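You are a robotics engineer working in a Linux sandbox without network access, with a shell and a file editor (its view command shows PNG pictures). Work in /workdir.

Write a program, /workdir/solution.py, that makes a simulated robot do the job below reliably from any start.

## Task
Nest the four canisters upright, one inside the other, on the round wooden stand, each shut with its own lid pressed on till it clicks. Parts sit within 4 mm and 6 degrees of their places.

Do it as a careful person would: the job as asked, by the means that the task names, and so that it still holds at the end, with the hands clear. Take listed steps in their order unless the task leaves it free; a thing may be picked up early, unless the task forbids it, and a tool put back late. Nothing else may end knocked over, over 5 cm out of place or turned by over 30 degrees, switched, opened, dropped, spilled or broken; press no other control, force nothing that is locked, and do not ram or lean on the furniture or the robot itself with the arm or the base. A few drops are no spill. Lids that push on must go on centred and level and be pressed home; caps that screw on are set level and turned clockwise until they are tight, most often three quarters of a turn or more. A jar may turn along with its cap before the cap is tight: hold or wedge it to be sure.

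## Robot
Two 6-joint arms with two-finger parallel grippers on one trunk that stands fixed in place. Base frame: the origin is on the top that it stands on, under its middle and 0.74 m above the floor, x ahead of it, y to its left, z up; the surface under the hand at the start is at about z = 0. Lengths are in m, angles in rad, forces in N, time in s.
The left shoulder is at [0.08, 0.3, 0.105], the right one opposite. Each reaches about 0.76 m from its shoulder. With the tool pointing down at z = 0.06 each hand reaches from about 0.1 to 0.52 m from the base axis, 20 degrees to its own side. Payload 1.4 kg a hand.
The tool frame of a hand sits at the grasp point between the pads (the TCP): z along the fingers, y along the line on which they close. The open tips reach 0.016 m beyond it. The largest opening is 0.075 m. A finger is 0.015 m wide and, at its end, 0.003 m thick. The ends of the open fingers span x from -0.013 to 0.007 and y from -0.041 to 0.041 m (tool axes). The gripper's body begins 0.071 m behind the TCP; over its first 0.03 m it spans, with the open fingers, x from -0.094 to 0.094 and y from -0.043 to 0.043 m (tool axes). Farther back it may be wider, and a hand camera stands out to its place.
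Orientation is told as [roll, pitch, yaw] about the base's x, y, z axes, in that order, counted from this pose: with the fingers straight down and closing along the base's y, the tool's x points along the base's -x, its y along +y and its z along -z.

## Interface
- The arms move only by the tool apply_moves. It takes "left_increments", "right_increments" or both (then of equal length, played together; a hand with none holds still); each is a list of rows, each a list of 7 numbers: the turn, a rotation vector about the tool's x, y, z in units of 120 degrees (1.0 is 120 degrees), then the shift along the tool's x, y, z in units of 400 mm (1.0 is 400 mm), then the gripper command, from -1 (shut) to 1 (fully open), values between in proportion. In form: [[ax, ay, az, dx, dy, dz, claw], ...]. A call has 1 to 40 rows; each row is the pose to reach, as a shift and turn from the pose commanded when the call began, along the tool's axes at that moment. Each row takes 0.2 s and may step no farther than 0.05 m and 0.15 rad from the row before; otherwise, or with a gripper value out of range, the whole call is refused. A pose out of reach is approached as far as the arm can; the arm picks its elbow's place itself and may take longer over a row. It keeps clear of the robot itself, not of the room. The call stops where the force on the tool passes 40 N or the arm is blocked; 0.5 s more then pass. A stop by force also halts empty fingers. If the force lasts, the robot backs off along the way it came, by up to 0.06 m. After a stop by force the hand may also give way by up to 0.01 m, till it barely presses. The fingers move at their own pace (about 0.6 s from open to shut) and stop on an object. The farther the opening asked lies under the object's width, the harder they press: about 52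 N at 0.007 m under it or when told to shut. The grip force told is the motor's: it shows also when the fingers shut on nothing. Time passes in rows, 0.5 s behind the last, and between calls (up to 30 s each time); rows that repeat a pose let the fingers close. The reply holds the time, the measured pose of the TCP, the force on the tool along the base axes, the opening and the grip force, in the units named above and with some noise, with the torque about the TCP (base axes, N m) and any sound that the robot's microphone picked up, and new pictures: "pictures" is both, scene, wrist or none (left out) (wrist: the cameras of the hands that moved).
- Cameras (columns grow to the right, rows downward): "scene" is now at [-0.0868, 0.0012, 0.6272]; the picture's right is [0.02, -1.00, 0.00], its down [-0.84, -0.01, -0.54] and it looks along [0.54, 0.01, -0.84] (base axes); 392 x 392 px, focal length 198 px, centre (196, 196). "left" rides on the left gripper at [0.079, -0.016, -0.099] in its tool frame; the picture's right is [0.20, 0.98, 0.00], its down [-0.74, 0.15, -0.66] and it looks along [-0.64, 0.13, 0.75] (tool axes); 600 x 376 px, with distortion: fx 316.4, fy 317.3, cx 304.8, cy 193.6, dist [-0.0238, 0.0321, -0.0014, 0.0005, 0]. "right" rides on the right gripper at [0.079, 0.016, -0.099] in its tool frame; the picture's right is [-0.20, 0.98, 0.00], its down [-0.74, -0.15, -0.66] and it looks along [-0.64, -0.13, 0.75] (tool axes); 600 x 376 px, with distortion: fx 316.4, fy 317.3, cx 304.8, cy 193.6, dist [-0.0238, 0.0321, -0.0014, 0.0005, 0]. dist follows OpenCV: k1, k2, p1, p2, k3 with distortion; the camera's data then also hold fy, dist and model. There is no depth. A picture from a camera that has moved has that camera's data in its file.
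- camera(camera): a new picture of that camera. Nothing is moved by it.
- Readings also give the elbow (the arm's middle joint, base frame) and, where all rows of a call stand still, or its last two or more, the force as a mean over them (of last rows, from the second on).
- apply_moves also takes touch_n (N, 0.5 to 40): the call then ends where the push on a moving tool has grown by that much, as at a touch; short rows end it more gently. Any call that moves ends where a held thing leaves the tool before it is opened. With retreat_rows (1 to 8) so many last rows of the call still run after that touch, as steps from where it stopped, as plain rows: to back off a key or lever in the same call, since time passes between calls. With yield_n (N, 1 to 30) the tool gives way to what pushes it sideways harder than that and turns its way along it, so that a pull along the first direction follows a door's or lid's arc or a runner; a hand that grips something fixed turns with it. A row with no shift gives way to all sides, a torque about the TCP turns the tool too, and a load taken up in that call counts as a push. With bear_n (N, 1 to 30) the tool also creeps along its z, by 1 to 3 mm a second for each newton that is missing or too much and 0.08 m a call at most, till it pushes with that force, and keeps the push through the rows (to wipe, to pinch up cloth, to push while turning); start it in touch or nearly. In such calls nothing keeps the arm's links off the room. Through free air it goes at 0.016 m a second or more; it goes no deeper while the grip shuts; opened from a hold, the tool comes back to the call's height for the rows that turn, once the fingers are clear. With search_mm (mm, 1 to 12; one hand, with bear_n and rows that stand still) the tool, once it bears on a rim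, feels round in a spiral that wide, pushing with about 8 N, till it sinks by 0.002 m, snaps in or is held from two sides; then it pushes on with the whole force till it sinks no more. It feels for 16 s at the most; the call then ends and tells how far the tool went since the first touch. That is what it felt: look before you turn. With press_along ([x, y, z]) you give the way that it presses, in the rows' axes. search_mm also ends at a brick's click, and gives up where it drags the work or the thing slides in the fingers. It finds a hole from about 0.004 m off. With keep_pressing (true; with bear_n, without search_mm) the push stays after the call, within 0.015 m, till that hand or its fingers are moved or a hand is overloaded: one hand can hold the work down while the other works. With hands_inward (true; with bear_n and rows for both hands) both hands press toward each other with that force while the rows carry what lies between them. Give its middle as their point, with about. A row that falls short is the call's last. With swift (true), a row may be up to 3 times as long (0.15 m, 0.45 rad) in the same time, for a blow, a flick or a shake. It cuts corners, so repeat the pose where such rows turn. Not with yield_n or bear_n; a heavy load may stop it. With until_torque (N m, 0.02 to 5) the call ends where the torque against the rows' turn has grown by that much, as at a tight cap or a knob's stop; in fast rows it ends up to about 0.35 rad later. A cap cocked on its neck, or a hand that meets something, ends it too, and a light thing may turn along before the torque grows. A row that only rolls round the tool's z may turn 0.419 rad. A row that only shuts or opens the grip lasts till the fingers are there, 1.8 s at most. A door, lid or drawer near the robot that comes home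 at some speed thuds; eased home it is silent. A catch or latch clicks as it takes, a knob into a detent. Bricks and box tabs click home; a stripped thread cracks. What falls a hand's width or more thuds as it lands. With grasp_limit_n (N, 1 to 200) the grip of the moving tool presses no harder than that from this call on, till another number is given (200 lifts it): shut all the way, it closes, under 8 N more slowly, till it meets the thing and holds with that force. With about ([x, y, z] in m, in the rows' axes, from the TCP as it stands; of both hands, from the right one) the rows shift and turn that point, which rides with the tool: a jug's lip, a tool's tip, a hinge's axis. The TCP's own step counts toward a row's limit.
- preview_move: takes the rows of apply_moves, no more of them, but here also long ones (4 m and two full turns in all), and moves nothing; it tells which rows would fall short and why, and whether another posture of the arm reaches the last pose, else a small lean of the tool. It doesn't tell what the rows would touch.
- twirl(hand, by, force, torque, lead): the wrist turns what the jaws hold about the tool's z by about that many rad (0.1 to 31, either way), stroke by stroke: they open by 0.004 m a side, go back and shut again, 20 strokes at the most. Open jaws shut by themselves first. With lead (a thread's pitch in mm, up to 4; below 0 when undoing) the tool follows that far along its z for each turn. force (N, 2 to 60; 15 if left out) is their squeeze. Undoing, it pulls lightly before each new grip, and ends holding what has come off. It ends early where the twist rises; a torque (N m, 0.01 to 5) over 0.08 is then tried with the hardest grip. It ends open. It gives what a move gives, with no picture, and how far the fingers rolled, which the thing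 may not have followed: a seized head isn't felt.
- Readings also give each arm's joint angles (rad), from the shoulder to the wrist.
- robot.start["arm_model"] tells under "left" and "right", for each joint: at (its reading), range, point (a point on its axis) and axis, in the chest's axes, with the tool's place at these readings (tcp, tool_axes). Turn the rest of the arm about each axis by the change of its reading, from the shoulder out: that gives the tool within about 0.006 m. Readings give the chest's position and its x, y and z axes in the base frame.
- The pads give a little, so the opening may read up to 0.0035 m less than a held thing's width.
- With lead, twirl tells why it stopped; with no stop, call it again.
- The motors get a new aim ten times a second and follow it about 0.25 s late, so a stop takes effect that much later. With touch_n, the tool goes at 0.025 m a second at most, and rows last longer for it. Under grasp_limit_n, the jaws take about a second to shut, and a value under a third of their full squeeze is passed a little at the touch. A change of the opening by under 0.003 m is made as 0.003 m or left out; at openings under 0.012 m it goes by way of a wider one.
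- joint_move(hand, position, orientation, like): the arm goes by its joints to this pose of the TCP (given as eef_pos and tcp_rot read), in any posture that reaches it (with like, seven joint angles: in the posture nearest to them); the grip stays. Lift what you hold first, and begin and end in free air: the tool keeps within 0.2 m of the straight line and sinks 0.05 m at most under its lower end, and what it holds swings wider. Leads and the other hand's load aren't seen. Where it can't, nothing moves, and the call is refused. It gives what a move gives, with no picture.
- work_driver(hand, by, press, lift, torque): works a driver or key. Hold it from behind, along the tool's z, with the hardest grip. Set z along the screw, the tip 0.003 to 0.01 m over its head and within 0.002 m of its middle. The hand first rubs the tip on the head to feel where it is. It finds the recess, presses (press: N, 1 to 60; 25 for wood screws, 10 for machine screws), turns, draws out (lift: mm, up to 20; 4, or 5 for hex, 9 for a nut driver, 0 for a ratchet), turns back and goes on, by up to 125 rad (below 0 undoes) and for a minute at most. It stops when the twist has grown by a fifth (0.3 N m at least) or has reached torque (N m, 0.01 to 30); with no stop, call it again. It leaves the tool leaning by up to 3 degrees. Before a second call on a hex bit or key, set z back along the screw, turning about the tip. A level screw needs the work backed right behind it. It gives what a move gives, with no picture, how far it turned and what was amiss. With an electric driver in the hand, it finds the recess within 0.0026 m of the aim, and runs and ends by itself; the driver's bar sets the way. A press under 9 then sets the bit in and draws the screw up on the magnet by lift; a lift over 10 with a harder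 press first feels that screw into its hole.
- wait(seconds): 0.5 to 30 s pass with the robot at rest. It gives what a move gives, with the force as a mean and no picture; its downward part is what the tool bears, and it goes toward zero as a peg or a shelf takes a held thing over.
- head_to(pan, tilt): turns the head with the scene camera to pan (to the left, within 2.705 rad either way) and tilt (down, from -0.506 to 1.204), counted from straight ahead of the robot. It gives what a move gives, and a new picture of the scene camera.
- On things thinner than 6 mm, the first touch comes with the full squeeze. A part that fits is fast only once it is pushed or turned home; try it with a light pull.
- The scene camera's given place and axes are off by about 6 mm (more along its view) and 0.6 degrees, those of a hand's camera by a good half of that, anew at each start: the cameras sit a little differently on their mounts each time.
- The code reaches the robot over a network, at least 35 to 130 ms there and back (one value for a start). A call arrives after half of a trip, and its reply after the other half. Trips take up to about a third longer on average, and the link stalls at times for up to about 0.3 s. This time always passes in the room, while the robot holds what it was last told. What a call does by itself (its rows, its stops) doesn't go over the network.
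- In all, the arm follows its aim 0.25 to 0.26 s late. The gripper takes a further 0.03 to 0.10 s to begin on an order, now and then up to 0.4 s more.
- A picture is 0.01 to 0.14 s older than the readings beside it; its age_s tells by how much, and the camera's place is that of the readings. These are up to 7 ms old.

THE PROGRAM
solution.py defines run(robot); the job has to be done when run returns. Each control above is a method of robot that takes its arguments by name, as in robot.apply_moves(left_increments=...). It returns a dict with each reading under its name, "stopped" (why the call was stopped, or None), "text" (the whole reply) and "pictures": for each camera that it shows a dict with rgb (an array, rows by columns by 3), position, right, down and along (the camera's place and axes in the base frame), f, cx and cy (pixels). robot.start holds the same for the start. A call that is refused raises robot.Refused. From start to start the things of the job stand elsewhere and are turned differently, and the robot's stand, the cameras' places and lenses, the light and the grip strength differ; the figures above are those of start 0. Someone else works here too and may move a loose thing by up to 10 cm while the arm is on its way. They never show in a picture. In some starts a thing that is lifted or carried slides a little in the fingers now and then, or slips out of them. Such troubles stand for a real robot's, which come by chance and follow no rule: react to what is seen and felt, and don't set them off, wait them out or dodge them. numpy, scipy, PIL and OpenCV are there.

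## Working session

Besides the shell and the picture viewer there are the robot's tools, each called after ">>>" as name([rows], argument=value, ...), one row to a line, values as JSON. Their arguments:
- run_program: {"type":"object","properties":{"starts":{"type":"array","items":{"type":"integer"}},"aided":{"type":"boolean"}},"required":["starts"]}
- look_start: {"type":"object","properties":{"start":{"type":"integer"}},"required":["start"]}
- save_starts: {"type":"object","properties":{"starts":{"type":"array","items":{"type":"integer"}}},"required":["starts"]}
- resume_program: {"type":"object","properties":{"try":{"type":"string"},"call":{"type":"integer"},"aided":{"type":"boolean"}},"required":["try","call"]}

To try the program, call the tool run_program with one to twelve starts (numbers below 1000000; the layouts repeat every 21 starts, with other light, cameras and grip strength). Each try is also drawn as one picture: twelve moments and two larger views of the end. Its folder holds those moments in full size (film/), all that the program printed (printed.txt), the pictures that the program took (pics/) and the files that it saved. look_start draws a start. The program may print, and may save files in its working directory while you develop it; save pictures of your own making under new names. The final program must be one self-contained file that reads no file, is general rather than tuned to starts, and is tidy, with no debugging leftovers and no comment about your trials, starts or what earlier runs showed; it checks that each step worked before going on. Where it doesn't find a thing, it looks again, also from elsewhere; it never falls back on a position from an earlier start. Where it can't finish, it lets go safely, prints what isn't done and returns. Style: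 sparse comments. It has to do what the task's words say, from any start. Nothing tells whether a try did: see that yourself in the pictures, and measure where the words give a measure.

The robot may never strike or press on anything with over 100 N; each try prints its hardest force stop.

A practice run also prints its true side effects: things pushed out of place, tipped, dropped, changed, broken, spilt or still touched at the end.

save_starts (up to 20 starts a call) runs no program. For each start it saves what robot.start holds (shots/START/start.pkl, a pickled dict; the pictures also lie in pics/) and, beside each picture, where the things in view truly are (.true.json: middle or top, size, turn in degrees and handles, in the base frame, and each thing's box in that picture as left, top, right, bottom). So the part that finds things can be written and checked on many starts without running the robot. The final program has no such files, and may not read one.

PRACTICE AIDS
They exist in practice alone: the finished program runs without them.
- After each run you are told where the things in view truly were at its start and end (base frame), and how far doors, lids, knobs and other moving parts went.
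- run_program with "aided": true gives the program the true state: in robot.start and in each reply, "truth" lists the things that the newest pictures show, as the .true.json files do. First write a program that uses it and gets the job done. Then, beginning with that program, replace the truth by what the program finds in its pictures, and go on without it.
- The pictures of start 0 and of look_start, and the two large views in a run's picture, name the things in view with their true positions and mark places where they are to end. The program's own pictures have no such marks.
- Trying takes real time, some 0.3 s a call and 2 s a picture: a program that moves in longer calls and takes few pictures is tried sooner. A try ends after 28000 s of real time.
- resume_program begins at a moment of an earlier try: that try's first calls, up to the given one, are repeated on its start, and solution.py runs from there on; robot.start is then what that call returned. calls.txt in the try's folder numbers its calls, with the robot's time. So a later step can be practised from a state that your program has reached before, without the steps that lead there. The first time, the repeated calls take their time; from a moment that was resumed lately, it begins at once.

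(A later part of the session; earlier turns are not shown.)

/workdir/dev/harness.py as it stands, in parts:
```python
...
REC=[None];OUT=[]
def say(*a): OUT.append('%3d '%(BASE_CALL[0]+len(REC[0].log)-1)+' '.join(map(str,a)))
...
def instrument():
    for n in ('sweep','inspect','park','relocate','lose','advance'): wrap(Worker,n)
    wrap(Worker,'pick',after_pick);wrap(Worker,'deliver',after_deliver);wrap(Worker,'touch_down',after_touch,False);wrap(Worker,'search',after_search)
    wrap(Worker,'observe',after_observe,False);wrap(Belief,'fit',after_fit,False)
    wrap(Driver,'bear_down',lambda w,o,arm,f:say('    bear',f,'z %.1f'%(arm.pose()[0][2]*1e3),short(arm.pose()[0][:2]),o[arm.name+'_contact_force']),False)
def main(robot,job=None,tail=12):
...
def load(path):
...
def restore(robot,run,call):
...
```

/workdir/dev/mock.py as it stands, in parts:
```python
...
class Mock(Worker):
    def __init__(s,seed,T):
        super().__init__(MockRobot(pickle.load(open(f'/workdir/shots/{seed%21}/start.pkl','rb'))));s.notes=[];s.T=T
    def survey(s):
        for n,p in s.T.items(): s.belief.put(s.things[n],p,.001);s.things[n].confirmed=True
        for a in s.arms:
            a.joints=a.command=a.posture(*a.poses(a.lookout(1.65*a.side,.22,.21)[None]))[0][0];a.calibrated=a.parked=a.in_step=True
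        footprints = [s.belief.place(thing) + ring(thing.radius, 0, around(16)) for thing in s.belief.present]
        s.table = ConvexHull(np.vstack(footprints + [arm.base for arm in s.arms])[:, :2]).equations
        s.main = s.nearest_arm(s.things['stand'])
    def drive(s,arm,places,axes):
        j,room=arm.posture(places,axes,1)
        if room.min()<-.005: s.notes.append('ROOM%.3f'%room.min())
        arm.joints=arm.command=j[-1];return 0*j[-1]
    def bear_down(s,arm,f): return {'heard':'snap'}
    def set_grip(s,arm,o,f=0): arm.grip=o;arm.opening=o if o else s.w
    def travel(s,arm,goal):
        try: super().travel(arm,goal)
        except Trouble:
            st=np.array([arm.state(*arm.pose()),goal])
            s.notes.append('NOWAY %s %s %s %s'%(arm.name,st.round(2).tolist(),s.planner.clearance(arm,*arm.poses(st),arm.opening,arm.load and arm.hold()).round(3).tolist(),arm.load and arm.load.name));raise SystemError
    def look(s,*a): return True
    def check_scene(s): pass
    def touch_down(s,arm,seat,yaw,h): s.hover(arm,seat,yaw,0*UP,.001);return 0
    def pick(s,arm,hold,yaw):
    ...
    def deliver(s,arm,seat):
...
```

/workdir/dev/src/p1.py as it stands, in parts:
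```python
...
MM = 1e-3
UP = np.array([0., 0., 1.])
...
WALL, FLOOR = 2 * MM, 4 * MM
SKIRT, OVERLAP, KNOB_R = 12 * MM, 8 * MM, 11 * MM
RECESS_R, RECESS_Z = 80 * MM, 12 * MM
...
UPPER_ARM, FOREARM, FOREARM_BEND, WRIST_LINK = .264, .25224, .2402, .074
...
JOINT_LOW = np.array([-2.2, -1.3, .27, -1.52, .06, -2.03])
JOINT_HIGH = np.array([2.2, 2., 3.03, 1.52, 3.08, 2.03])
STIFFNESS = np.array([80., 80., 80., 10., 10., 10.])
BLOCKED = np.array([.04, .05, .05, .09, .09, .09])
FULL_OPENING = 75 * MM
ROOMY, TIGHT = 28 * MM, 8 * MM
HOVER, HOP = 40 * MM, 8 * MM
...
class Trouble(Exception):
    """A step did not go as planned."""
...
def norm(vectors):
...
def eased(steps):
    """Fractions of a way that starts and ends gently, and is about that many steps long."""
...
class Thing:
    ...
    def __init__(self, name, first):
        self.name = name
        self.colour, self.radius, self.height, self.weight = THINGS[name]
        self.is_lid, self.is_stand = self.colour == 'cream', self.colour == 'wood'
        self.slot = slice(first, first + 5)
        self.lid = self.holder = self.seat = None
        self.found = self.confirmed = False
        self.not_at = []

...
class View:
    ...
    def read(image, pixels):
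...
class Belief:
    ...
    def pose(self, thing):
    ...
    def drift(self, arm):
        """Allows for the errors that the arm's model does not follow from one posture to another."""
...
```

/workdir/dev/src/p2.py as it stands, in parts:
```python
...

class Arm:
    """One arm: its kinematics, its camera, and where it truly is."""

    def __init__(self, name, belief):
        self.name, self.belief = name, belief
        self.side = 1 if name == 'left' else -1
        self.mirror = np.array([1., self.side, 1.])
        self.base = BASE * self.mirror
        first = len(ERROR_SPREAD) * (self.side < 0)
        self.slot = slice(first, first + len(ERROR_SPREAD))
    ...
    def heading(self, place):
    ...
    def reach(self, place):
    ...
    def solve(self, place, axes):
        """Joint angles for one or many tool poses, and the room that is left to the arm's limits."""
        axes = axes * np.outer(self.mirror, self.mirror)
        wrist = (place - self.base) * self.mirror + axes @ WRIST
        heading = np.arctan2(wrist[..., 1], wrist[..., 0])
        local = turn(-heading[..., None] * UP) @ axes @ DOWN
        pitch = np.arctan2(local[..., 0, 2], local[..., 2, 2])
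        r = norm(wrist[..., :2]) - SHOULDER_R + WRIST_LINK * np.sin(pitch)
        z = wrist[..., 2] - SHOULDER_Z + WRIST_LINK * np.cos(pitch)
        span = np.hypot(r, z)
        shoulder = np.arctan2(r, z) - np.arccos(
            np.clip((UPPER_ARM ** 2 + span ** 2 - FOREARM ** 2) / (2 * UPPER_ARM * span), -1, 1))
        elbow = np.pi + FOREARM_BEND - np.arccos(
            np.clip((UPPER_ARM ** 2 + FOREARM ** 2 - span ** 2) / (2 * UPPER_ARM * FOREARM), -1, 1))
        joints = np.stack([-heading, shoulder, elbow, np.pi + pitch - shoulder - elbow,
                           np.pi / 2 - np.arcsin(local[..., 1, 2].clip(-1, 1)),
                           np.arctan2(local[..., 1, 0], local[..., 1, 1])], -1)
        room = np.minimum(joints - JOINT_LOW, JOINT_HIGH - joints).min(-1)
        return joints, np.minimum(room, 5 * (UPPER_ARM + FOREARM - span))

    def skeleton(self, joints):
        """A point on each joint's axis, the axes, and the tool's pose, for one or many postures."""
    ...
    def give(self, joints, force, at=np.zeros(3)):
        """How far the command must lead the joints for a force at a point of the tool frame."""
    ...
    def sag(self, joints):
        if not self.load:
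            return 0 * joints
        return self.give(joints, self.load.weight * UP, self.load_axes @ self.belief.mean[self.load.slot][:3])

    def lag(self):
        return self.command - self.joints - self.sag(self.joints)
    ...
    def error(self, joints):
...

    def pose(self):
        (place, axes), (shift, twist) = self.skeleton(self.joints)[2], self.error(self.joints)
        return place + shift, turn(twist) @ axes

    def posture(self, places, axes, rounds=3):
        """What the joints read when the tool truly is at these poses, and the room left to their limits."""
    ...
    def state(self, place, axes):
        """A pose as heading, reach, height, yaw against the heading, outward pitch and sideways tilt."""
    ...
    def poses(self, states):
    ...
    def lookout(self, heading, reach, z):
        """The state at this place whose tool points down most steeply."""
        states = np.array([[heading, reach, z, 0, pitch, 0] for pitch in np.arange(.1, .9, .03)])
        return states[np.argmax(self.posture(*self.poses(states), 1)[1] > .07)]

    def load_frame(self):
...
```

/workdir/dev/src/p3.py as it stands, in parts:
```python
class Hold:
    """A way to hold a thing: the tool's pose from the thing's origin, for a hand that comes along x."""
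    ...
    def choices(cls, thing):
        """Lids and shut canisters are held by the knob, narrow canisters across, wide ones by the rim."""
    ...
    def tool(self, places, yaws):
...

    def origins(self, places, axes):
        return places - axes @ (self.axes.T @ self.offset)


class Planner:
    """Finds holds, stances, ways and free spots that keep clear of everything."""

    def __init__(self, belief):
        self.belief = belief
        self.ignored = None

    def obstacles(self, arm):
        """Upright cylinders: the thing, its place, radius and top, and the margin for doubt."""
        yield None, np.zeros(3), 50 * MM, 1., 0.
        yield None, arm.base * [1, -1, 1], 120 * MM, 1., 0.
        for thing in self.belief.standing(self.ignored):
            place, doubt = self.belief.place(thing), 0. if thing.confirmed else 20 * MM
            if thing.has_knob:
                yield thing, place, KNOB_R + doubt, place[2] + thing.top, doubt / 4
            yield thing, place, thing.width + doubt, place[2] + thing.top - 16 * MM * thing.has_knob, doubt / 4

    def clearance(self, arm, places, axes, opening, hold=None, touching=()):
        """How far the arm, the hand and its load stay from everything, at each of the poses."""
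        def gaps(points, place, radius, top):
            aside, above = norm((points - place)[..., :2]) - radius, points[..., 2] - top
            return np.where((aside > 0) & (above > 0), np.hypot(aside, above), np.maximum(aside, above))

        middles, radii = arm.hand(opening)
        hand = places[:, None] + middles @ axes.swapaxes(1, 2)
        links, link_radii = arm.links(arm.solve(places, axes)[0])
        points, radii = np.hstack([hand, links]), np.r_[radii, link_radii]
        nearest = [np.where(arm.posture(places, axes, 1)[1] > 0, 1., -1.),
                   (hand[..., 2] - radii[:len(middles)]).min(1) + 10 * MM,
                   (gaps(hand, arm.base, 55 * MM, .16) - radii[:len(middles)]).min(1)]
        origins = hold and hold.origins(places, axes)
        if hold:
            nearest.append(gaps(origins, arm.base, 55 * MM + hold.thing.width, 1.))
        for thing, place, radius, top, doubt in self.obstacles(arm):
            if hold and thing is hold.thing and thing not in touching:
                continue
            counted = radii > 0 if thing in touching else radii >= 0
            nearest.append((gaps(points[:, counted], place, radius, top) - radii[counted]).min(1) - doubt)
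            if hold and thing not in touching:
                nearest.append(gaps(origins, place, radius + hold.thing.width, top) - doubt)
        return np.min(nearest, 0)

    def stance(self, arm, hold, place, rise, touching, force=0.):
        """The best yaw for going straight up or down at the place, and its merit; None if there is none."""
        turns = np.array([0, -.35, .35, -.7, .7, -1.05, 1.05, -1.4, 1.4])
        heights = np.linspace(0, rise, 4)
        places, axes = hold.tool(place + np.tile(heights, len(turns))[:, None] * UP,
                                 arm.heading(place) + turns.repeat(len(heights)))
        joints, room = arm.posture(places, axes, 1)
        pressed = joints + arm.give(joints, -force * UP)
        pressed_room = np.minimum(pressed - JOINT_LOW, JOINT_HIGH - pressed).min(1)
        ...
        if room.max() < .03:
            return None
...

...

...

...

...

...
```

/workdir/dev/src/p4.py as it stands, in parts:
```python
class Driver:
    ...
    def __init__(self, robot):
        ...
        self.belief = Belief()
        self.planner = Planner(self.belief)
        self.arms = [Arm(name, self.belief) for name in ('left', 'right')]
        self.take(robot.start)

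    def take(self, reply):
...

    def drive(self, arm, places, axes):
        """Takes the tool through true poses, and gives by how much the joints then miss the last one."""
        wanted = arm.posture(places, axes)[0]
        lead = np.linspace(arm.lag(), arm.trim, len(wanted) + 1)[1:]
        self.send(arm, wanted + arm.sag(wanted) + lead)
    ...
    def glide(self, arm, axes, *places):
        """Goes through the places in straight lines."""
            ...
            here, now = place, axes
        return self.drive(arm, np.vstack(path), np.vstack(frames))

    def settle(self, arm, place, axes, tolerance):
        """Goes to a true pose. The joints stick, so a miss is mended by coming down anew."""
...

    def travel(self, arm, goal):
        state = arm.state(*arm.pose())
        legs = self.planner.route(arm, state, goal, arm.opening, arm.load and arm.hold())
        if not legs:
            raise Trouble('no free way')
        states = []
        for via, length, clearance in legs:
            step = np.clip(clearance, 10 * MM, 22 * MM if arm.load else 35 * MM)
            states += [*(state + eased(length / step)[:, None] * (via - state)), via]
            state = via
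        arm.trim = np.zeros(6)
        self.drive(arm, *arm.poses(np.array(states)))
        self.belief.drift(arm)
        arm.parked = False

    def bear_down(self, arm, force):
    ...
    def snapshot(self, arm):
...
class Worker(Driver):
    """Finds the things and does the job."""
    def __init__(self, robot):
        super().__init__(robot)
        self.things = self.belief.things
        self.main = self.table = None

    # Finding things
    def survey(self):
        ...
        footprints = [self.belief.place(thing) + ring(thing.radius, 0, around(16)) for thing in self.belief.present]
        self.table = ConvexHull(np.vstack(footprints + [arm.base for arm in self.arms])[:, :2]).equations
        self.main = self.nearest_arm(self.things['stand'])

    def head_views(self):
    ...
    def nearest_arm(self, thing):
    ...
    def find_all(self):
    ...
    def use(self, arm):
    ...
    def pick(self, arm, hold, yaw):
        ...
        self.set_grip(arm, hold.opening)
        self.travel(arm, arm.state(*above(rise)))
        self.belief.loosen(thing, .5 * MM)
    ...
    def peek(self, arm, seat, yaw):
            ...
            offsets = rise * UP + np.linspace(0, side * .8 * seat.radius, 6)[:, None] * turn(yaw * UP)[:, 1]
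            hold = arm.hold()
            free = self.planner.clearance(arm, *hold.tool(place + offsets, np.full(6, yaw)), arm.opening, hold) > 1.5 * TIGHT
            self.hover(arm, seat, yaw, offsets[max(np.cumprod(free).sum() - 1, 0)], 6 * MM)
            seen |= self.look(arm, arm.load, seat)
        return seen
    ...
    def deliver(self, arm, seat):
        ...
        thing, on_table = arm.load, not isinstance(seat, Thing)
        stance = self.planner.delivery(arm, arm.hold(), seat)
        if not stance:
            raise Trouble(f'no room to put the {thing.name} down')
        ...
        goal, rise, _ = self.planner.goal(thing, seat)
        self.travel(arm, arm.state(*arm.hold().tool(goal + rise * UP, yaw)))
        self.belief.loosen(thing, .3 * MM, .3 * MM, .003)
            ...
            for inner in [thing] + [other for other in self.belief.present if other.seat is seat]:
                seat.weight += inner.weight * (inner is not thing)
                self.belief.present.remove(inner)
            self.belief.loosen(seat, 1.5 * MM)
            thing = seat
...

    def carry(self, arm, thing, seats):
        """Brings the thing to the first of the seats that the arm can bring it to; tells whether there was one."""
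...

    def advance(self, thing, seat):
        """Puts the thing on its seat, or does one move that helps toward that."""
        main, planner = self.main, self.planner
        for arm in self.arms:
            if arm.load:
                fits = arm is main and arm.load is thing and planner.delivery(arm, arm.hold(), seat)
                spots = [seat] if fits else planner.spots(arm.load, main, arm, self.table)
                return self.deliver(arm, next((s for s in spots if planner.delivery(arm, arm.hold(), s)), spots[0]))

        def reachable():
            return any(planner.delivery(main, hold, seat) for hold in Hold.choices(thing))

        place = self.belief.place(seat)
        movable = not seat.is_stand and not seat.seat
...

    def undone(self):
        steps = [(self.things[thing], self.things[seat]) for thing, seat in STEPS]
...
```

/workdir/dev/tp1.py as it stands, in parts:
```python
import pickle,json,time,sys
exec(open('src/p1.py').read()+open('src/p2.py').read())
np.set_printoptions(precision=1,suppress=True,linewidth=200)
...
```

```bash
cd /workdir/dev; python - <<'EOF'
p=open('src/p2.py').read()
p=p.replace('''    def pose(self):
        (place, axes), (shift, twist) = self.skeleton(self.joints)[2], self.error(self.joints)
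''','''    def pose(self, joints=None):
        """Where the tool truly is, now or at other readings."""
        joints = self.joints if joints is None else joints
        (place, axes), (shift, twist) = self.skeleton(joints)[2], self.error(joints)
''')
p=p.replace('''        """The state at this place whose tool points down most steeply."""
        states = np.array([[heading, reach, z, 0, pitch, 0] for pitch in np.arange(.1, .9, .03)])
        return states[np.argmax(self.posture(*self.poses(states), 1)[1] > .07)]
''','''        """The posture at this place whose tool points down most steeply."""
        states = np.array([[heading, reach, z, 0, pitch, 0] for pitch in np.arange(.1, .9, .03)])
        joints, room = self.posture(*self.poses(states), 1)
        return joints[np.argmax(room > .07)]
''')
p=p.replace('''        if not self.load:
            return 0 * joints
        return self.give(joints, self.load.weight * UP, self.load_axes @ self.belief.mean[self.load.slot][:3])
''','''        if not self.load:
            return self.give(joints, .5 * UP)
        middle = self.load_axes @ (self.belief.mean[self.load.slot][:3] + self.load.top / 2 * UP)
        return self.give(joints, .5 * UP) + self.give(joints, self.load.weight * UP, middle)
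''')
p=p.replace('''        room = np.minimum(joints - JOINT_LOW, JOINT_HIGH - joints).min(-1)
        return joints, np.minimum(room, 5 * (UPPER_ARM + FOREARM - span))
''','''        return joints, np.minimum(leeway(joints), 5 * (UPPER_ARM + FOREARM - span))
''')
p=p.replace('''class Arm:
''','''def leeway(joints):
    return np.minimum(joints - JOINT_LOW, JOINT_HIGH - joints).min(-1)


class Arm:
''')
open('src/p2.py','w').write(p)

p=open('src/p3.py').read()
a=p.index('class Planner:')
p=p[:a]+'''class Planner:
    """Finds holds, stances, ways, free spots and the next move."""

    def __init__(self, belief, arms):
        self.belief, self.arms = belief, arms
        self.table = None

    def obstacles(self, arm):
        """Upright cylinders: the thing, its place, radius and top, and the margin for doubt."""
        yield None, np.zeros(3), 50 * MM, 1., 0.
        yield None, arm.base * [1, -1, 1], 120 * MM, 1., 0.
        for thing in self.belief.standing():
            place, doubt = self.belief.place(thing), 0. if thing.confirmed else 20 * MM
            if thing.has_knob:
                yield thing, place, KNOB_R + doubt, place[2] + thing.top, doubt / 4
            yield thing, place, thing.width + doubt, place[2] + thing.top - 16 * MM * thing.has_knob, doubt / 4

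    def clearance(self, arm, places, axes, opening, hold=None, touching=()):
        """How far the arm, the hand and its load stay from everything, at each of the poses."""
        def gaps(points, place, radius, top):
            aside, above = np.hypot(points[..., 0] - place[0], points[..., 1] - place[1]) - radius, points[..., 2] - top
            return np.where((aside > 0) & (above > 0), np.hypot(aside, above), np.maximum(aside, above))

        middles, radii = arm.hand(opening)
        hand = places[:, None] + middles @ axes.swapaxes(1, 2)
        links, link_radii = arm.links(arm.solve(places, axes)[0])
        points, radii = np.hstack([hand, links]), np.r_[radii, link_radii]
        nearest = [(hand[..., 2] - radii[:len(middles)]).min(1) + 10 * MM,
                   (gaps(hand, arm.base, 55 * MM, .16) - radii[:len(middles)]).min(1)]
        if hold:
            origins, width = hold.origins(places, axes), hold.thing.width
            origins[:, 2] -= width * hold.tilts(axes)
            nearest += [gaps(origins, arm.base, 55 * MM + width, 1.), origins[:, 2] + 5 * MM + bool(touching)]
        for thing, place, radius, top, doubt in self.obstacles(arm):
            if hold and thing is hold.thing and thing not in touching:
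                continue
            counted = radii > 0 if thing in touching else radii >= 0
            nearest.append((gaps(points[:, counted], place, radius, top) - radii[counted]).min(1) - doubt)
            if hold and thing not in touching:
                nearest.append(gaps(origins, place, radius + width, top) - doubt)
        return np.min(nearest, 0)

    def stance(self, arm, hold, place, rise, touching, force=0., care=1.):
        """The best yaw for going straight up or down at the place, and its merit; None if there is none."""
        turns = np.array([0, -.35, .35, -.7, .7, -1.05, 1.05, -1.4, 1.4])
        heights = np.linspace(0, rise, 4)
        places, axes = hold.tool(place + np.tile(heights, len(turns))[:, None] * UP,
                                 arm.heading(place) + turns.repeat(len(heights)))
        joints, room = arm.posture(places, axes, 1)
        pressed = leeway(joints + arm.give(joints, -force * UP))[::len(heights)]
        room = np.minimum(room.reshape(len(turns), -1).min(1), pressed)
        if room.max() < .05 * care:
            return None
        gaps = self.clearance(arm, places, axes, hold.opening, hold, touching).reshape(len(turns), -1).min(1)
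        merit = np.minimum(gaps, ROOMY) / ROOMY - .25 * abs(turns) + 2 * np.minimum(room, .12)
        merit[(gaps < TIGHT * care) | (room < .05 * care)] = -np.inf
        return (arm.heading(place) + turns[merit.argmax()], merit.max()) if merit.max() > -np.inf else None

    def route(self, arm, start, goal, opening, hold=None, care=1.):
        """A way between two postures, as a list of legs (posture, length, clearance); None if there is none."""
        lean = .8 if not hold else .05 if hold.thing.is_full else .3

        def clearance(postures):
            places, axes = arm.pose(postures)
            gaps = self.clearance(arm, places, axes, opening, hold)
            return np.where(hold.tilts(axes) > lean + .04, -1., gaps) if hold else gaps

        random, count = self.belief.random, 400
        first, last = (arm.state(*arm.pose(posture)) for posture in (start, goal))
        parts = np.r_[np.zeros(count), np.ones(count), random.uniform(-.15, 1.15, count)]
        vias = first + parts[:, None] * (last - first)
        vias[:, :4] += random.normal(size=(3 * count, 4)) * [.2, .08, 0, .3] * random.random((3 * count, 1))
        vias[-count:, 1] = random.uniform(.18, .55, count)
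        vias[:, 2] = np.maximum(vias[:, 2] + random.uniform(-.05, .2, 3 * count), min(first[2], last[2]))
        vias[:, 4] += lean * random.random(3 * count) ** 2
        postures, room = arm.posture(*arm.poses(vias[random.permutation(3 * count)]), 1)
        postures = np.vstack([start, goal, postures[room > .03][:300]])
        gaps = clearance(postures)
        keep = np.r_[0, 1, 2 + np.flatnonzero(gaps[2:] > 2 * TIGHT * care)[:150]]
        postures, least = postures[keep], np.minimum(gaps[keep] - MM, TIGHT * care)
        lengths = norm((postures[:, None] - postures) * LEVERS)
        costs, checked = lengths + .03, {}
        for _ in range(int(250 / care)):
            totals, following = dijkstra(costs, indices=1, return_predecessors=True)
            if totals[0] > 50:
                break
            nodes = [0]
            while nodes[-1] != 1:
                nodes.append(following[nodes[-1]])
            legs = list(zip(nodes, nodes[1:]))
            if all(leg in checked for leg in legs):
                return [(postures[b], lengths[a, b], checked[a, b]) for a, b in legs]
            for a, b in set(legs) - set(checked):
                gaps = clearance(np.linspace(postures[a], postures[b], int(lengths[a, b] / (15 * MM)) + 3))
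                checked[a, b] = checked[b, a] = gaps.min()
                cramped = lengths[a, b] * 6 * np.maximum(1 - gaps / ROOMY, 0).mean()
                costs[a, b] = costs[b, a] = costs[a, b] + (cramped if gaps.min() > min(least[[a, b]]) else 100)
        return None

    def goal(self, thing, seat):
        """Where the thing belongs on its seat, how high it has to hover over that, and what it may touch."""
        if not isinstance(seat, Thing):
            return seat, HOVER, (thing,)
        depth = OVERLAP if thing.is_lid else seat.height - (RECESS_Z if seat.is_stand else FLOOR)
        below = [other for other in self.belief.standing() if seat in (other.seat, other) or seat.seat is other]
        return self.belief.place(seat) + (seat.height - depth) * UP, depth + 22 * MM, (thing, *below)

    def delivery(self, arm, hold, seat, care=1.):
        """The stance in which the held thing can be put on its seat, which may be a spot on the table."""
        if isinstance(seat, Thing) and hold.pitch > .68:
            return None
        force = 28. * (hold.thing.is_lid and isinstance(seat, Thing))
        return self.stance(arm, hold, *self.goal(hold.thing, seat), force, care)

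    def lift(self, thing):
        """How high the thing is lifted, and what the fingers may come close to."""
        return self.goal(thing, thing.seat)[1:] if thing.seat else (HOVER, (thing,))

    def assess(self, thing, seats):
        """How nearly the thing can be brought to one of the seats, and the move that does it, if there is one."""
        place, (rise, touching) = self.belief.place(thing), self.lift(thing)
        holds = list(Hold.choices(thing))
        picks = {(arm, hold): self.stance(arm, hold, place, rise, touching) for arm in self.arms for hold in holds}
        level = 0
        for seat in seats:
            ends = {(arm, hold): self.delivery(arm, hold, seat) for arm, hold in picks}
            for arm in self.arms:
                level = max(level, any(picks[arm, hold] for hold in holds) + any(ends[arm, hold] for hold in holds))
            options = [(arm, hold) for arm, hold in picks if picks[arm, hold] and ends[arm, hold]]
            options.sort(key=lambda option: 1.2 * option[1].pitch - picks[option][1] - ends[option][1])
            for arm, hold in options[:4]:
                level = 3
                goal, hover, _ = self.goal(thing, seat)
                places = np.array([place + rise * UP, goal + hover * UP])
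                start, end = arm.posture(*hold.tool(places, [picks[arm, hold][0], ends[arm, hold][0]]))[0]
                if (self.route(arm, start, end, hold.opening, hold)
                        and self.route(arm, arm.joints, start, hold.opening)):
                    return 5, (arm, hold, picks[arm, hold][0], seat)
        return level + .5 * any(picks.values()), None

    def spots(self, thing, near):
        """Free spots on the table for the thing, best first; they suit the arm that is nearest to a place."""
        places = np.mgrid[0:.7:.02, -.9:.9:.02, 0:1].reshape(3, -1).T
        arm, other = sorted(self.arms, key=lambda arm: arm.reach(near))
        inside = -(places[:, :2] @ self.table[:, :2].T + self.table[:, 2]).max(1) - .6 * thing.width
        gaps = np.min([norm((places - place)[:, :2]) - radius - thing.width - .25 * min(top, .14)
                       for each, place, radius, top, _ in self.obstacles(arm) if each is not thing], 0)
        away = norm(places - self.belief.place(thing))
        merit = np.minimum(gaps, 50 * MM) - .5 * np.maximum(abs(arm.reach(places) - .35) - .05, 0) - .04 * away
        nearest = np.minimum(arm.reach(places), other.reach(places))
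        usable = (inside > 0) & (gaps > 0) & (nearest > .2) & (nearest < .56) & (away > 40 * MM * (not thing.holder))
        chosen = []
        for place in places[usable][np.argsort(-merit[usable])]:
            if len(chosen) < 14 and all(norm(place - spot) > 70 * MM for spot in chosen):
                chosen.append(place)
        return chosen

    def imagine(self, mover, spot, thing, seats):
        """How nearly the thing could be brought to a seat if the mover stood at the spot."""
        kept = self.belief.mean.copy()
        self.belief.mean[mover.slot][:2] = spot[:2]
        level = self.assess(thing, seats)[0]
        self.belief.mean = kept
        return level

    def next_move(self, thing, seats, spared=()):
        """The move (arm, hold, yaw, seat) that brings the thing to a seat, or else one that helps toward that."""
        level, move = self.assess(thing, seats)
        if move or len(spared) > 2:
            return move
        ends = [self.belief.place(thing), self.goal(thing, seats[0])[0]]
        standing = self.belief.standing(*spared)
        bases = [other.seat for other in standing]
        parties = [other for other in standing if other is thing or other is seats[0]]
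        others = sorted(set(standing) - set(parties),
                        key=lambda other: norm(ends - self.belief.place(other)).min() - other.width - other.top)
        best = level, None
        for mover in parties + others:
            if mover.is_stand or mover in bases or (mover.seat and mover is not thing):
                continue
            if mover not in parties and self.imagine(mover, np.full(2, 9.), thing, seats) <= best[0]:
                continue
            levels = []
            for spot in self.spots(mover, ends[mover is thing]):
                levels.append((self.imagine(mover, spot, thing, seats), spot))
                if sum(reached == 5 for reached, _ in levels) > 2:
                    break
            top = max((reached for reached, _ in levels), default=0)
            if top > best[0]:
                move = self.next_move(mover, [spot for reached, spot in levels if reached == top], (*spared, thing))
                best = (top, move) if move else best
            if best[0] == 5:
                break
        return best[1]


'''
p=p.replace('''    def origins(self, places, axes):
        return places - axes @ (self.axes.T @ self.offset)
''','''    def origins(self, places, axes):
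        return places - axes @ (self.axes.T @ self.offset)

    def tilts(self, axes):
        return np.arccos((axes[..., 2, :] @ self.axes[2]).clip(-1, 1))
''')
open('src/p3.py','w').write(p)

p=open('src/p1.py').read()
p=p.replace("ROOMY, TIGHT = 28 * MM, 8 * MM","ROOMY, TIGHT = 28 * MM, 10 * MM").replace("BLOCKED =","LEVERS = np.array([.45, .45, .35, .25, .17, .1])\nBLOCKED =")
p=p.replace("self.found = self.confirmed = False\n        self.not_at","self.found = self.confirmed = self.is_full = False\n        self.not_at")
open('src/p1.py','w').write(p)

p=open('src/p4.py').read()
p=p.replace('''        self.planner = Planner(self.belief)
        self.arms = [Arm(name, self.belief) for name in ('left', 'right')]
''','''        self.arms = [Arm(name, self.belief) for name in ('left', 'right')]
        self.planner = Planner(self.belief, self.arms)
''')
p=p.replace('''    def drive(self, arm, places, axes):
        """Takes the tool through true poses, and gives by how much the joints then miss the last one."""
        wanted = arm.posture(places, axes)[0]
''','''    def drive(self, arm, wanted):
        """Takes the arm through postures, and gives by how much its joints then miss the last one."""
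''').replace("return self.drive(arm, np.vstack(path), np.vstack(frames))","return self.drive(arm, arm.posture(np.vstack(path), np.vstack(frames))[0])")
a=p.index('    def travel(self');b=p.index('    def bear_down')
p=p[:a]+'''    def travel(self, arm, goal):
        routes = (self.planner.route(arm, arm.joints, goal, arm.opening, arm.load and arm.hold(), care)
                  for care in (1, .8, .6, .4))
        legs = next(filter(None, routes), None)
        if not legs:
            raise Trouble('no free way')
        postures = [arm.joints]
        for via, length, clearance in legs:
            step = np.clip(clearance, 10 * MM, 22 * MM if arm.load else 35 * MM)
            postures += [*(postures[-1] + eased(length / step)[:, None] * (via - postures[-1])), via]
        arm.trim, arm.parked = np.zeros(6), False
        self.drive(arm, np.array(postures[1:]))
        self.belief.drift(arm)

'''+p[b:]
p=p.replace('''            state = arm.state(*arm.pose())
            self.drive(arm, *arm.poses(state + eased(5)[:, None] * (arm.lookout(state[0], .34, .22) - state)))
''','''            self.glide(arm, *arm.pose(arm.lookout(arm.heading(arm.pose()[0]), .34, .22))[::-1])
''')
p=p.replace("self.main = self.table = None\n","").replace("self.things = self.belief.things\n        \n","self.things = self.belief.things\n\n")
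p=p.replace("self.table = ConvexHull","self.planner.table = ConvexHull").replace("        self.main = self.nearest_arm(self.things['stand'])\n","")
p=p.replace("self.travel(arm, arm.state(*above(rise)))","self.travel(arm, arm.posture(*above(rise))[0])").replace("self.travel(arm, arm.state(*arm.hold().tool(goal + rise * UP, yaw)))","self.travel(arm, arm.posture(*arm.hold().tool(goal + rise * UP, yaw))[0])")
p=p.replace("stance = self.planner.delivery(arm, arm.hold(), seat)\n        if not stance","stance = self.planner.delivery(arm, arm.hold(), seat, .3)\n        if not stance")
p=p.replace("seat.weight += inner.weight * (inner is not thing)\n","seat.weight += inner.weight * (inner is not thing)\n                seat.is_full |= inner is not thing\n")
a=p.index('    def carry(self');b=p.index('    def undone')
p=p[:a]+'''    def advance(self, thing, seat):
        """Puts the thing on its seat, or does one move that helps toward that."""
        move = self.planner.next_move(thing, [seat])
        if not move:
            raise Trouble(f'no way to bring the {thing.name} to the {seat.name}')
        arm, hold, yaw, seat = move
        ready = arm.calibrated
        self.use(arm)
        if ready:
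            self.pick(arm, hold, yaw)
            self.deliver(arm, seat)

'''+p[b:]
open('src/p4.py','w').write(p)

p=open('mock.py').read()
p=p.replace("a.posture(*a.poses(a.lookout(1.65*a.side,.22,.21)[None]))[0][0]","a.lookout(1.65*a.side,.22,.21)").replace("s.table =","s.planner.table =").replace("        s.main = s.nearest_arm(s.things['stand'])\n","")
p=p.replace("""def drive(s,arm,places,axes):
        j,room=arm.posture(places,axes,1)""","""def drive(s,arm,j):
        room=leeway(j)""").replace("st=np.array([arm.state(*arm.pose()),goal])","st=np.array([arm.state(*arm.pose()),arm.state(*arm.pose(goal))])")
p=p.replace("    def check_scene(s): pass\n","    def find_all(s): raise SystemError('STUCK '+s.undone()[0][0].name)\n")
open('mock.py','w').write(p)
p=open('harness.py').read()
p=p.replace("'park','relocate','lose'","'park','lose'")
open('harness.py','w').write(p)
EOF
cat > mk.sh <<'EOF'
#!/bin/bash
# usage: mk.sh starts...
export OMP_NUM_THREADS=1 OPENBLAS_NUM_THREADS=1
python -c "import harness"
printf '%s\n' "$@" | xargs -P2 -I{} timeout 280 python mock.py {} 2>&1 | sort -n | cut -c1-420
EOF
chmod +x mk.sh; time ./mk.sh 1 3 4 6 9 17 0 2
```

```text
0 FAIL r:tea/0.05>(0.30,-0.02) l:tin/0.05 l:tea/0.05 r:sma/0.60>(0.30,-0.02) l:sma/0.05 l:cof/0.46 r:med/0.20 r:flo/0.33 ROOM-0.113 ROOM-0.082 TROUBLE STUCK sugar canister 12s
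1 OK  l:tin/0.60 r:cof/0.05>(0.18,-0.08) l:tea/0.60 l:sma/0.20 r:sug/0.60>(0.44,-0.18) r:cof/0.33 l:med/0.05>(0.16,0.08) r:med/0.20 l:flo/0.74>(0.40,0.48) l:flo/0.20 l:sug/0.86>(0.36,0.54) l:sug/0.20>(0.34,0.58) l:sug/0.60 l:lar/0.33 38s
2 OK  r:tea/0.20>(0.36,0.04) l:tin/0.20 l:tea/0.05 r:sma/0.60 l:cof/0.33 r:med/0.33 r:flo/0.20 r:sug/0.60 l:lar/0.74>(0.26,0.04) r:lar/0.33 12s
3 OK  l:tea/0.74>(0.34,-0.12) r:tin/0.05 l:tea/0.46 l:sma/0.33 l:sug/0.60>(0.22,0.60) l:cof/0.60 l:med/0.20 l:flo/0.33 l:sug/0.60 l:lar/0.20 38s
4 OK  r:tea/0.74>(0.44,0.12) l:tin/0.05 l:tea/0.20 r:sma/0.86>(0.28,0.22) l:sma/0.05 l:cof/0.60 r:med/0.60 r:flo/0.20 r:sug/0.60 r:lar/0.33 15s
6 OK  r:tea/0.05>(0.30,-0.02) l:tin/0.05 l:tea/0.05 r:sma/0.33 r:cof/0.33 r:med/0.05 r:flo/0.20 r:sug/0.60 r:lar/0.33 11s
9 OK  l:tea/0.60>(0.18,0.06) r:tin/0.05 r:tea/0.33 l:sma/0.20>(0.18,0.08) r:sma/0.20 r:cof/0.46 r:med/0.20 r:flo/0.60 r:sug/0.33>(0.30,-0.60) r:sug/0.46 r:lar/0.20 50s
17 FAIL l:tea/0.05>(0.30,0.02) r:tin/0.33 r:tea/0.20 r:sma/0.20 r:sug/0.46>(0.30,-0.04) TROUBLE STUCK coffee canister 40s
real	1m53.624s
user	3m36.450s
sys	0m1.789s
```

```bash
cd /workdir/dev; python - <<'EOF'
p=open('mock.py').read()
p=p.replace("    def find_all(s): raise SystemError('STUCK '+s.undone()[0][0].name)\n","""    def find_all(s):
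        pickle.dump({k:v for k,v in s.__dict__.items() if k not in('robot','reply')},open('/tmp/stuck%d.pkl'%s.seed,'wb'))
        raise SystemError('STUCK '+s.undone()[0][0].name+' '+str(sys.exc_info()[1]))
""").replace("s.notes=[];","s.notes=[];s.seed=seed;")
open('mock.py','w').write(p)
p=open('src/p4.py').read()
p=p.replace("""            hold = arm.hold()
            free = self.planner.clearance(arm, *hold.tool(place + offsets, np.full(6, yaw)), arm.opening, hold) > 1.5 * TIGHT
""","""            hold = arm.hold()
            poses = hold.tool(place + offsets, np.full(6, yaw))
            free = (self.planner.clearance(arm, *poses, arm.opening, hold) > TIGHT) & (arm.posture(*poses)[1] > .02)
""")
open('src/p4.py','w').write(p)
EOF
cat > why.py <<'EOF'
from harness import *
w=Worker.__new__(Worker);w.__dict__.update(pickle.load(open('/tmp/stuck%s.pkl'%sys.argv[1],'rb')))
P=w.planner;thing,seat=w.undone()[0];B=w.belief
print(thing.name,seat.name,[(t.name[:3],(B.place(t)[:2]).round(2).tolist()) for t in B.present])
def detail(arm,hold,place,rise,touching,force=0):
    turns = np.array([0, -.35, .35, -.7, .7, -1.05, 1.05, -1.4, 1.4]);heights = np.linspace(0, rise, 4)
    places, axes = hold.tool(place + np.tile(heights, len(turns))[:, None] * UP,arm.heading(place) + turns.repeat(len(heights)))
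    room=arm.posture(places, axes, 1)[1].reshape(9,-1).min(1);g=P.clearance(arm, places, axes, hold.opening, hold, touching).reshape(9,-1).min(1)
    return ' '.join('%d'%(x*1e3) if r>.05 else '.' for x,r in zip(g,room))
for arm in w.arms:
    print(arm.name,'reach %.2f %.2f'%(arm.reach(B.place(thing)),arm.reach(B.place(seat))))
    for h in Hold.choices(thing): print('  %.2f'%h.pitch,'pick',detail(arm,h,B.place(thing),*P.lift(thing)),'| put',detail(arm,h,*P.goal(thing,seat)))
print(P.assess(thing,[seat])[0])
for m,near in ((thing,B.place(seat)),(seat,B.place(thing))):
    print(m.name,[(s[:2].round(2).tolist(),P.imagine(m,s,thing,[seat])) for s in P.spots(m,near)])
EOF
./mk.sh 0 17; python why.py 0; python why.py 17
```

```text
0 FAIL r:tea/0.05>(0.30,-0.02) l:tin/0.05 l:tea/0.05 r:sma/0.60>(0.30,-0.02) l:sma/0.05 l:cof/0.46 r:med/0.20 r:flo/0.33 TROUBLE STUCK sugar canister no way to bring the sugar canister to the flour canister 11s
17 FAIL l:tea/0.05>(0.30,0.02) r:tin/0.33 r:tea/0.20 r:sma/0.20 r:sug/0.46>(0.30,-0.04) TROUBLE STUCK coffee canister no way to bring the coffee canister to the sugar canister 37s
sugar canister flour canister [('sta', [0.46, -0.04]), ('flo', [0.46, -0.04]), ('sug', [0.2, 0.09]), ('lar', [0.48, 0.16])]
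left reach 0.25 0.53
  0.05 pick 64 64 64 64 64 64 60 64 59 | put . . . . . . . . .
  0.20 pick 64 64 64 64 64 64 47 64 44 | put . . . . . . . . .
  0.33 pick 63 63 63 63 63 63 38 63 33 | put . . . . . . . . .
  0.46 pick 55 58 63 63 62 63 31 63 24 | put . . . . . . . . .
  0.60 pick 46 50 62 62 60 62 25 . . | put . . . . . . . . .
  0.74 pick 41 46 56 56 56 56 21 . . | put . . . . . . . . .
  0.86 pick 38 44 52 52 52 52 19 . . | put 37 . . . . . . . .
right reach 0.41 0.48
  0.05 pick . . . . . . . . . | put . . . . . . . . .
  0.20 pick 54 50 45 . . . . . . | put . . . . . . . . .
  0.33 pick 54 42 56 32 62 46 62 . . | put . . . . . . . . .
  0.46 pick 54 36 62 23 62 31 62 . . | put . . . . . . . . .
  0.60 pick 54 30 62 15 62 15 62 . . | put . . . . . . . . .
  0.74 pick 55 27 56 10 56 -1 56 . . | put 37 37 37 . . . . . .
  0.86 pick 52 24 52 -1 52 -14 52 . . | put 37 37 37 37 37 . . . .
1.5
sugar canister [([0.2, 0.04], 1.5), ([0.22, -0.04], 1.5), ([0.36, -0.26], 1.5), ([0.26, 0.08], 1.5), ([0.44, -0.28], 1.5), ([0.36, -0.34], 1.5), ([0.44, -0.36], 1.5), ([0.24, -0.12], 1.5), ([0.3, -0.2], 1.5), ([0.5, -0.32], 1.5), ([0.14, 0.08], 1.5), ([0.28, 0.0], 1.5), ([0.3, -0.3], 1.5), ([0.5, -0.4], 1.5)]
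flour canister [([0.32, 0.28], 3.5), ([0.26, -0.1], 3.5), ([0.16, -0.08], 3.5), ([0.4, 0.3], 5), ([0.3, -0.18], 5), ([0.34, -0.24], 5), ([0.4, -0.28], 5), ([0.34, -0.32], 5), ([0.48, -0.28], 5), ([0.44, -0.34], 5), ([0.56, -0.26], 1.5), ([0.52, -0.34], 1.5), ([0.58, -0.38], 1.5)]
coffee canister sugar canister [('sta', [0.38, -0.25]), ('flo', [0.52, 0.02]), ('sug', [0.3, -0.04]), ('cof', [0.44, -0.47]), ('lar', [0.3, -0.45]), ('med', [0.16, -0.16])]
left reach 0.86 0.42
  0.05 pick . . . . . . . . . | put . . . . . . . . .
  0.20 pick . . . . . . . . . | put . . . . . . . . .
  0.33 pick . . . . . . . . . | put . . . . . . . . .
  0.46 pick . . . . . . . . . | put 56 56 56 56 56 . . . .
  0.60 pick . . . . . . . . . | put 51 51 51 51 51 . . . .
  0.74 pick . . . . . . . . . | put 44 44 44 44 44 44 44 . .
  0.86 pick . . . . . . . . . | put 38 38 38 38 38 38 38 . .
right reach 0.42 0.35
  0.05 pick . . . . . . . . . | put . . . . . . . . .
  0.20 pick 8 8 8 8 8 8 8 . . | put . . . . . . . . .
  0.33 pick 8 8 8 8 8 8 8 . . | put 54 54 54 54 54 . . . .
  0.46 pick 8 8 8 8 8 8 8 . . | put 54 54 54 54 54 . . . .
  0.60 pick 8 8 8 8 8 8 8 . . | put 51 51 51 51 51 51 51 . .
  0.74 pick 8 8 8 8 8 8 8 . . | put 44 44 44 44 44 44 44 . .
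  0.86 pick 8 8 8 8 8 8 8 . . | put 38 38 38 38 38 38 38 . .
1.0
coffee canister [([0.48, -0.42], 5), ([0.48, -0.5], 5), ([0.4, -0.6], 5), ([0.16, 0.08], 5), ([0.54, -0.38], 5), ([0.16, 0.0], 5), ([0.22, 0.12], 5), ([0.58, -0.32], 5), ([0.58, -0.24], 5), ([0.28, 0.16], 5), ([0.54, -0.18], 5), ([0.34, 0.12], 5), ([0.4, 0.16], 5)]
sugar canister [([0.28, 0.0], 1.0), ([0.22, 0.04], 1.0), ([0.28, 0.08], 1.0), ([0.34, -0.06], 1.0), ([0.16, 0.08], 1.0), ([0.16, 0.0], 1.0), ([0.28, -0.1], 1.0), ([0.22, -0.04], 1.0), ([0.22, 0.12], 1.0), ([0.32, 0.14], 1.0), ([0.34, 0.04], 1.0), ([0.58, -0.32], 0.0), ([0.58, -0.2], 0.0), ([0.38, -0.6], 1.0)]
```

```bash
cd /workdir/dev; python - <<'EOF'
p=open('src/p3.py').read()
p=p.replace("nearest.append(gaps(origins, place, radius + width, top) - doubt)","nearest.append(gaps(origins, place, radius + width, top) - doubt + 7 * MM * bool(touching))")
p=p.replace("""        if isinstance(seat, Thing) and hold.pitch > .68:
            return None
        force = 28. * (hold.thing.is_lid and isinstance(seat, Thing))
""","""        force = 28. * (hold.thing.is_lid and isinstance(seat, Thing))
        if force and hold.pitch > .68:
            return None
""")
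open('src/p3.py','w').write(p)
EOF
./mk.sh 0 17 5 7 8 10 12 13 15 16 18 19 20 
```

```text
0 OK  r:tea/0.05>(0.30,-0.02) l:tin/0.05 l:tea/0.05 r:sma/0.60>(0.30,-0.02) l:sma/0.05 l:cof/0.46 r:med/0.20 r:flo/0.33 r:sug/0.74 l:lar/0.20>(0.22,0.06) r:lar/0.46 15s
5 FAIL r:tea/0.05>(0.32,0.00) l:tin/0.20 l:tea/0.20 r:sma/0.46>(0.34,0.02) l:sma/0.05 l:cof/0.33 r:med/0.05 r:flo/0.20 r:sug/0.60 TROUBLE STUCK large lid no way to bring the large lid to the flour canister 11s
7 OK  r:tea/0.05>(0.28,0.02) l:tin/0.33 l:tea/0.05 r:sma/0.74>(0.26,0.04) l:sma/0.05 l:cof/0.60 r:med/0.46 r:flo/0.20 r:sug/0.60 r:lar/0.33 17s
8 OK  l:tin/0.33 l:tea/0.86 l:sma/0.33>(0.36,-0.12) r:sma/0.46 l:cof/0.86 l:med/0.60 l:flo/0.33 l:sug/0.60>(0.40,0.48) l:sug/0.60 l:lar/0.20 36s
10 FAIL r:tea/0.05>(0.22,0.04) l:tin/0.05 l:tea/0.05 TROUBLE STUCK small lid no way to bring the small lid to the coffee canister 7s
12 OK  r:tin/0.60 r:tea/0.60 r:sma/0.46 r:cof/0.74 r:med/0.60 r:flo/0.60 r:sug/0.60 r:lar/0.33 12s
13 OK  l:tin/0.86>(0.18,-0.02) r:tin/0.05 l:tea/0.46 l:sma/0.33 l:cof/0.46 l:med/0.20 l:flo/0.33 l:sug/0.60 l:lar/0.33 8s
15 OK  l:tea/0.05>(0.32,0.00) r:tin/0.05 r:tea/0.20 l:sma/0.05>(0.34,0.00) r:sma/0.05 r:cof/0.60 r:med/0.33 l:flo/0.74 r:sug/0.33>(0.26,0.02) l:sug/0.20>(0.22,0.02) r:sug/0.86 r:lar/0.20 51s
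16 OK  l:tea/0.74>(0.12,0.08) l:tin/0.20 l:tea/0.33 l:sma/0.33 l:sug/0.86>(0.24,0.64) l:cof/0.46 l:med/0.20 l:flo/0.33 l:sug/0.46 l:lar/0.20 29s
17 OK  l:tea/0.05>(0.30,0.02) r:tin/0.33 r:tea/0.20 r:sma/0.20 r:cof/0.74 r:med/0.60 r:flo/0.60 r:sug/0.60>(0.34,-0.02) r:sug/0.20>(0.30,-0.02) r:sug/0.74 r:lar/0.33 41s
18 OK  r:tin/0.46 r:tea/0.86 r:sma/0.33 r:sug/0.74>(0.22,0.02) r:cof/0.46 r:med/0.20 r:flo/0.46 r:sug/0.60 r:lar/0.20 36s
19 OK  l:tea/0.05>(0.34,-0.02) r:tin/0.05 r:tea/0.20 r:sma/0.20 r:cof/0.60 r:med/0.46 r:flo/0.86 r:sug/0.86 r:lar/0.33 17s
20 OK  l:tin/0.33 l:tea/0.86 l:sma/0.05>(0.20,0.06) r:sma/0.20 l:sug/0.74>(0.20,-0.02) r:cof/0.33 l:med/0.05 l:flo/0.33 l:sug/0.60 l:lar/0.20 21s
```

>>> run_program(starts=[17], aided=true)

```text
start 17: the program ran to its end; ended at 171 s after 55 calls; force stops 0; side effects: none; picture: runs/014_start17/film.png
truly, at the start (base frame, m): wooden stand middle [0.375, -0.25, 0.011], turned -90.0 degrees; flour canister middle [0.518, 0.015, 0.062], turned 178.0 degrees; sugar canister middle [0.587, -0.308, 0.048], turned -117.0 degrees; coffee canister middle [0.438, -0.473, 0.035], turned -96.0 degrees; tea canister middle [0.429, 0.157, 0.021], turned 152.0 degrees; large canister lid middle [0.299, -0.451, 0.014], turned -180.0 degrees; medium canister lid middle [0.158, -0.158, 0.014], turned -163.0 degrees; small canister lid middle [0.154, 0.06, 0.014], turned 80.0 degrees; tiny canister lid middle [0.416, -0.647, 0.014], turned 54.0 degrees
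truly, at the end (base frame, m): wooden stand middle [0.375, -0.25, 0.011], turned -90.0 degrees; flour canister middle [0.518, 0.015, 0.062], turned 178.0 degrees; sugar canister middle [0.587, -0.308, 0.048], turned -117.0 degrees; coffee canister middle [0.438, -0.473, 0.035], turned -96.0 degrees; tea canister middle [0.429, 0.157, 0.021], turned 152.0 degrees; large canister lid middle [0.299, -0.451, 0.014], turned -180.0 degrees; medium canister lid middle [0.158, -0.158, 0.014], turned -163.0 degrees; small canister lid middle [0.154, 0.06, 0.014], turned 80.0 degrees; tiny canister lid middle [0.416, -0.647, 0.014], turned 54.0 degrees
 55 calls 56 pics 21 real 118 cpu 15
```

```bash
cd /workdir/dev; ls ../runs/014_start17; tail -3 ../runs/014_start17/calls.txt; cat > x4.py <<'EOF'
from harness import *
def to_grasp(w,arm,thing,pitch,turnby=0.):
    hold=min(Hold.choices(thing),key=lambda h:abs(h.pitch-pitch));yaw=arm.heading(w.belief.place(thing))+turnby
    above=lambda h:hold.tool(w.belief.place(thing)+h*UP,yaw)
    w.use(arm);w.set_grip(arm,hold.opening);w.travel(arm,arm.posture(*above(HOVER))[0]);w.look(arm,thing)
    w.settle(arm,*above(5*MM),2*MM);w.look(arm,thing);w.settle(arm,*above(0),MM)
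    return hold,yaw
def job(robot):
    w=restore(robot,'014_start17',55);L,R=w.arms;T=w.things
    for arm,name,pitch,tb in ((R,'tiny lid',.33,.14),(R,'large lid',.05,.55),(L,'tea canister',.05,0),(L,'flour canister',.6,0)):
        t=T[name];hold,yaw=to_grasp(w,arm,t,pitch,tb)
        for f in (6,15,30,200):
            w.set_grip(arm,0.,f);r=w.snapshot(arm);tr=REC[0].T[name]
            say('=>',name,f,'w %.1f'%(arm.opening*1e3),r[arm.name+'_grip_force'],tr['centre'],tr['size'],tr['tilt'],'yaw %.0f'%np.degrees(yaw))
            w.set_grip(arm,hold.opening)
        p,A=arm.pose();w.glide(arm,A,p+HOVER*UP)
EOF
cat > ../solution.py <<'EOF'
import sys; sys.path.insert(0,'/workdir/dev')
import harness,x4
harness.instrument()
def run(robot):
    harness.main(robot,x4.job,30)
EOF
```

```text
calls.txt
ck_55.pkl
film
film.png
log.pkl
notes.txt
pics
printed.txt
solution.py
53 156.2 s apply_moves
54 163.6 s apply_moves
55 170.8 s apply_moves
```

>>> resume_program(try="014_start17", call=55, aided=true)

```text
start 17: the program ran to its end; ended at 275 s after 51 calls; force stops 0; side effects: nest flour is still touched; picture: runs/015_start17/film.png
truly, at the start (base frame, m): wooden stand middle [0.375, -0.25, 0.011], turned -90.0 degrees; flour canister middle [0.518, 0.015, 0.062], turned 178.0 degrees; sugar canister middle [0.587, -0.308, 0.048], turned -117.0 degrees; coffee canister middle [0.438, -0.473, 0.035], turned -96.0 degrees; tea canister middle [0.429, 0.157, 0.021], turned 152.0 degrees; large canister lid middle [0.299, -0.451, 0.014], turned -180.0 degrees; medium canister lid middle [0.158, -0.158, 0.014], turned -163.0 degrees; small canister lid middle [0.154, 0.06, 0.014], turned 80.0 degrees; tiny canister lid middle [0.416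, -0.647, 0.014], turned 54.0 degrees
truly, at the end (base frame, m): wooden stand middle [0.375, -0.25, 0.011], turned -90.0 degrees; flour canister middle [0.523, 0.008, 0.062], turned 177.0 degrees; sugar canister middle [0.587, -0.308, 0.048], turned -117.0 degrees; coffee canister middle [0.438, -0.473, 0.035], turned -96.0 degrees; tea canister middle [0.429, 0.157, 0.021], turned 152.0 degrees; large canister lid middle [0.299, -0.45, 0.014], turned -180.0 degrees; medium canister lid middle [0.158, -0.158, 0.014], turned -163.0 degrees; small canister lid middle [0.154, 0.06, 0.014], turned 80.0 degrees
 65 => tiny lid 6 w 22.0 8.4 [0.417, -0.646, 0.014] [0.068, 0.068, 0.028] 0 yaw -37
 68 => tiny lid 15 w 21.7 10.4 [0.417, -0.646, 0.014] [0.068, 0.068, 0.028] 0 yaw -37
 71 => tiny lid 30 w 20.6 28.2 [0.417, -0.646, 0.014] [0.068, 0.068, 0.028] 0 yaw -37
 74 => tiny lid 200 w 20.3 53.7 [0.417, -0.646, 0.014] [0.068, 0.068, 0.028] 0 yaw -37
 85 => large lid 6 w 22.9 8.6 [0.299, -0.451, 0.014] [0.164, 0.164, 0.028] 0 yaw -1
 88 => large lid 15 w 22.6 14.7 [0.299, -0.451, 0.014] [0.164, 0.164, 0.028] 0 yaw -1
 91 => large lid 30 w 22.6 26.5 [0.299, -0.45, 0.014] [0.164, 0.164, 0.028] 0 yaw -1
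 94 => large lid 200 w 22.6 53.0 [0.299, -0.45, 0.014] [0.164, 0.164, 0.028] 0 yaw -1
106 Traceback drive:993 < glide:1006 < settle:1011 < to_grasp:6 < job:11 < main:81 Trouble('the hand is held up')
106 calls 52 pics 13 real 78 cpu 1
```

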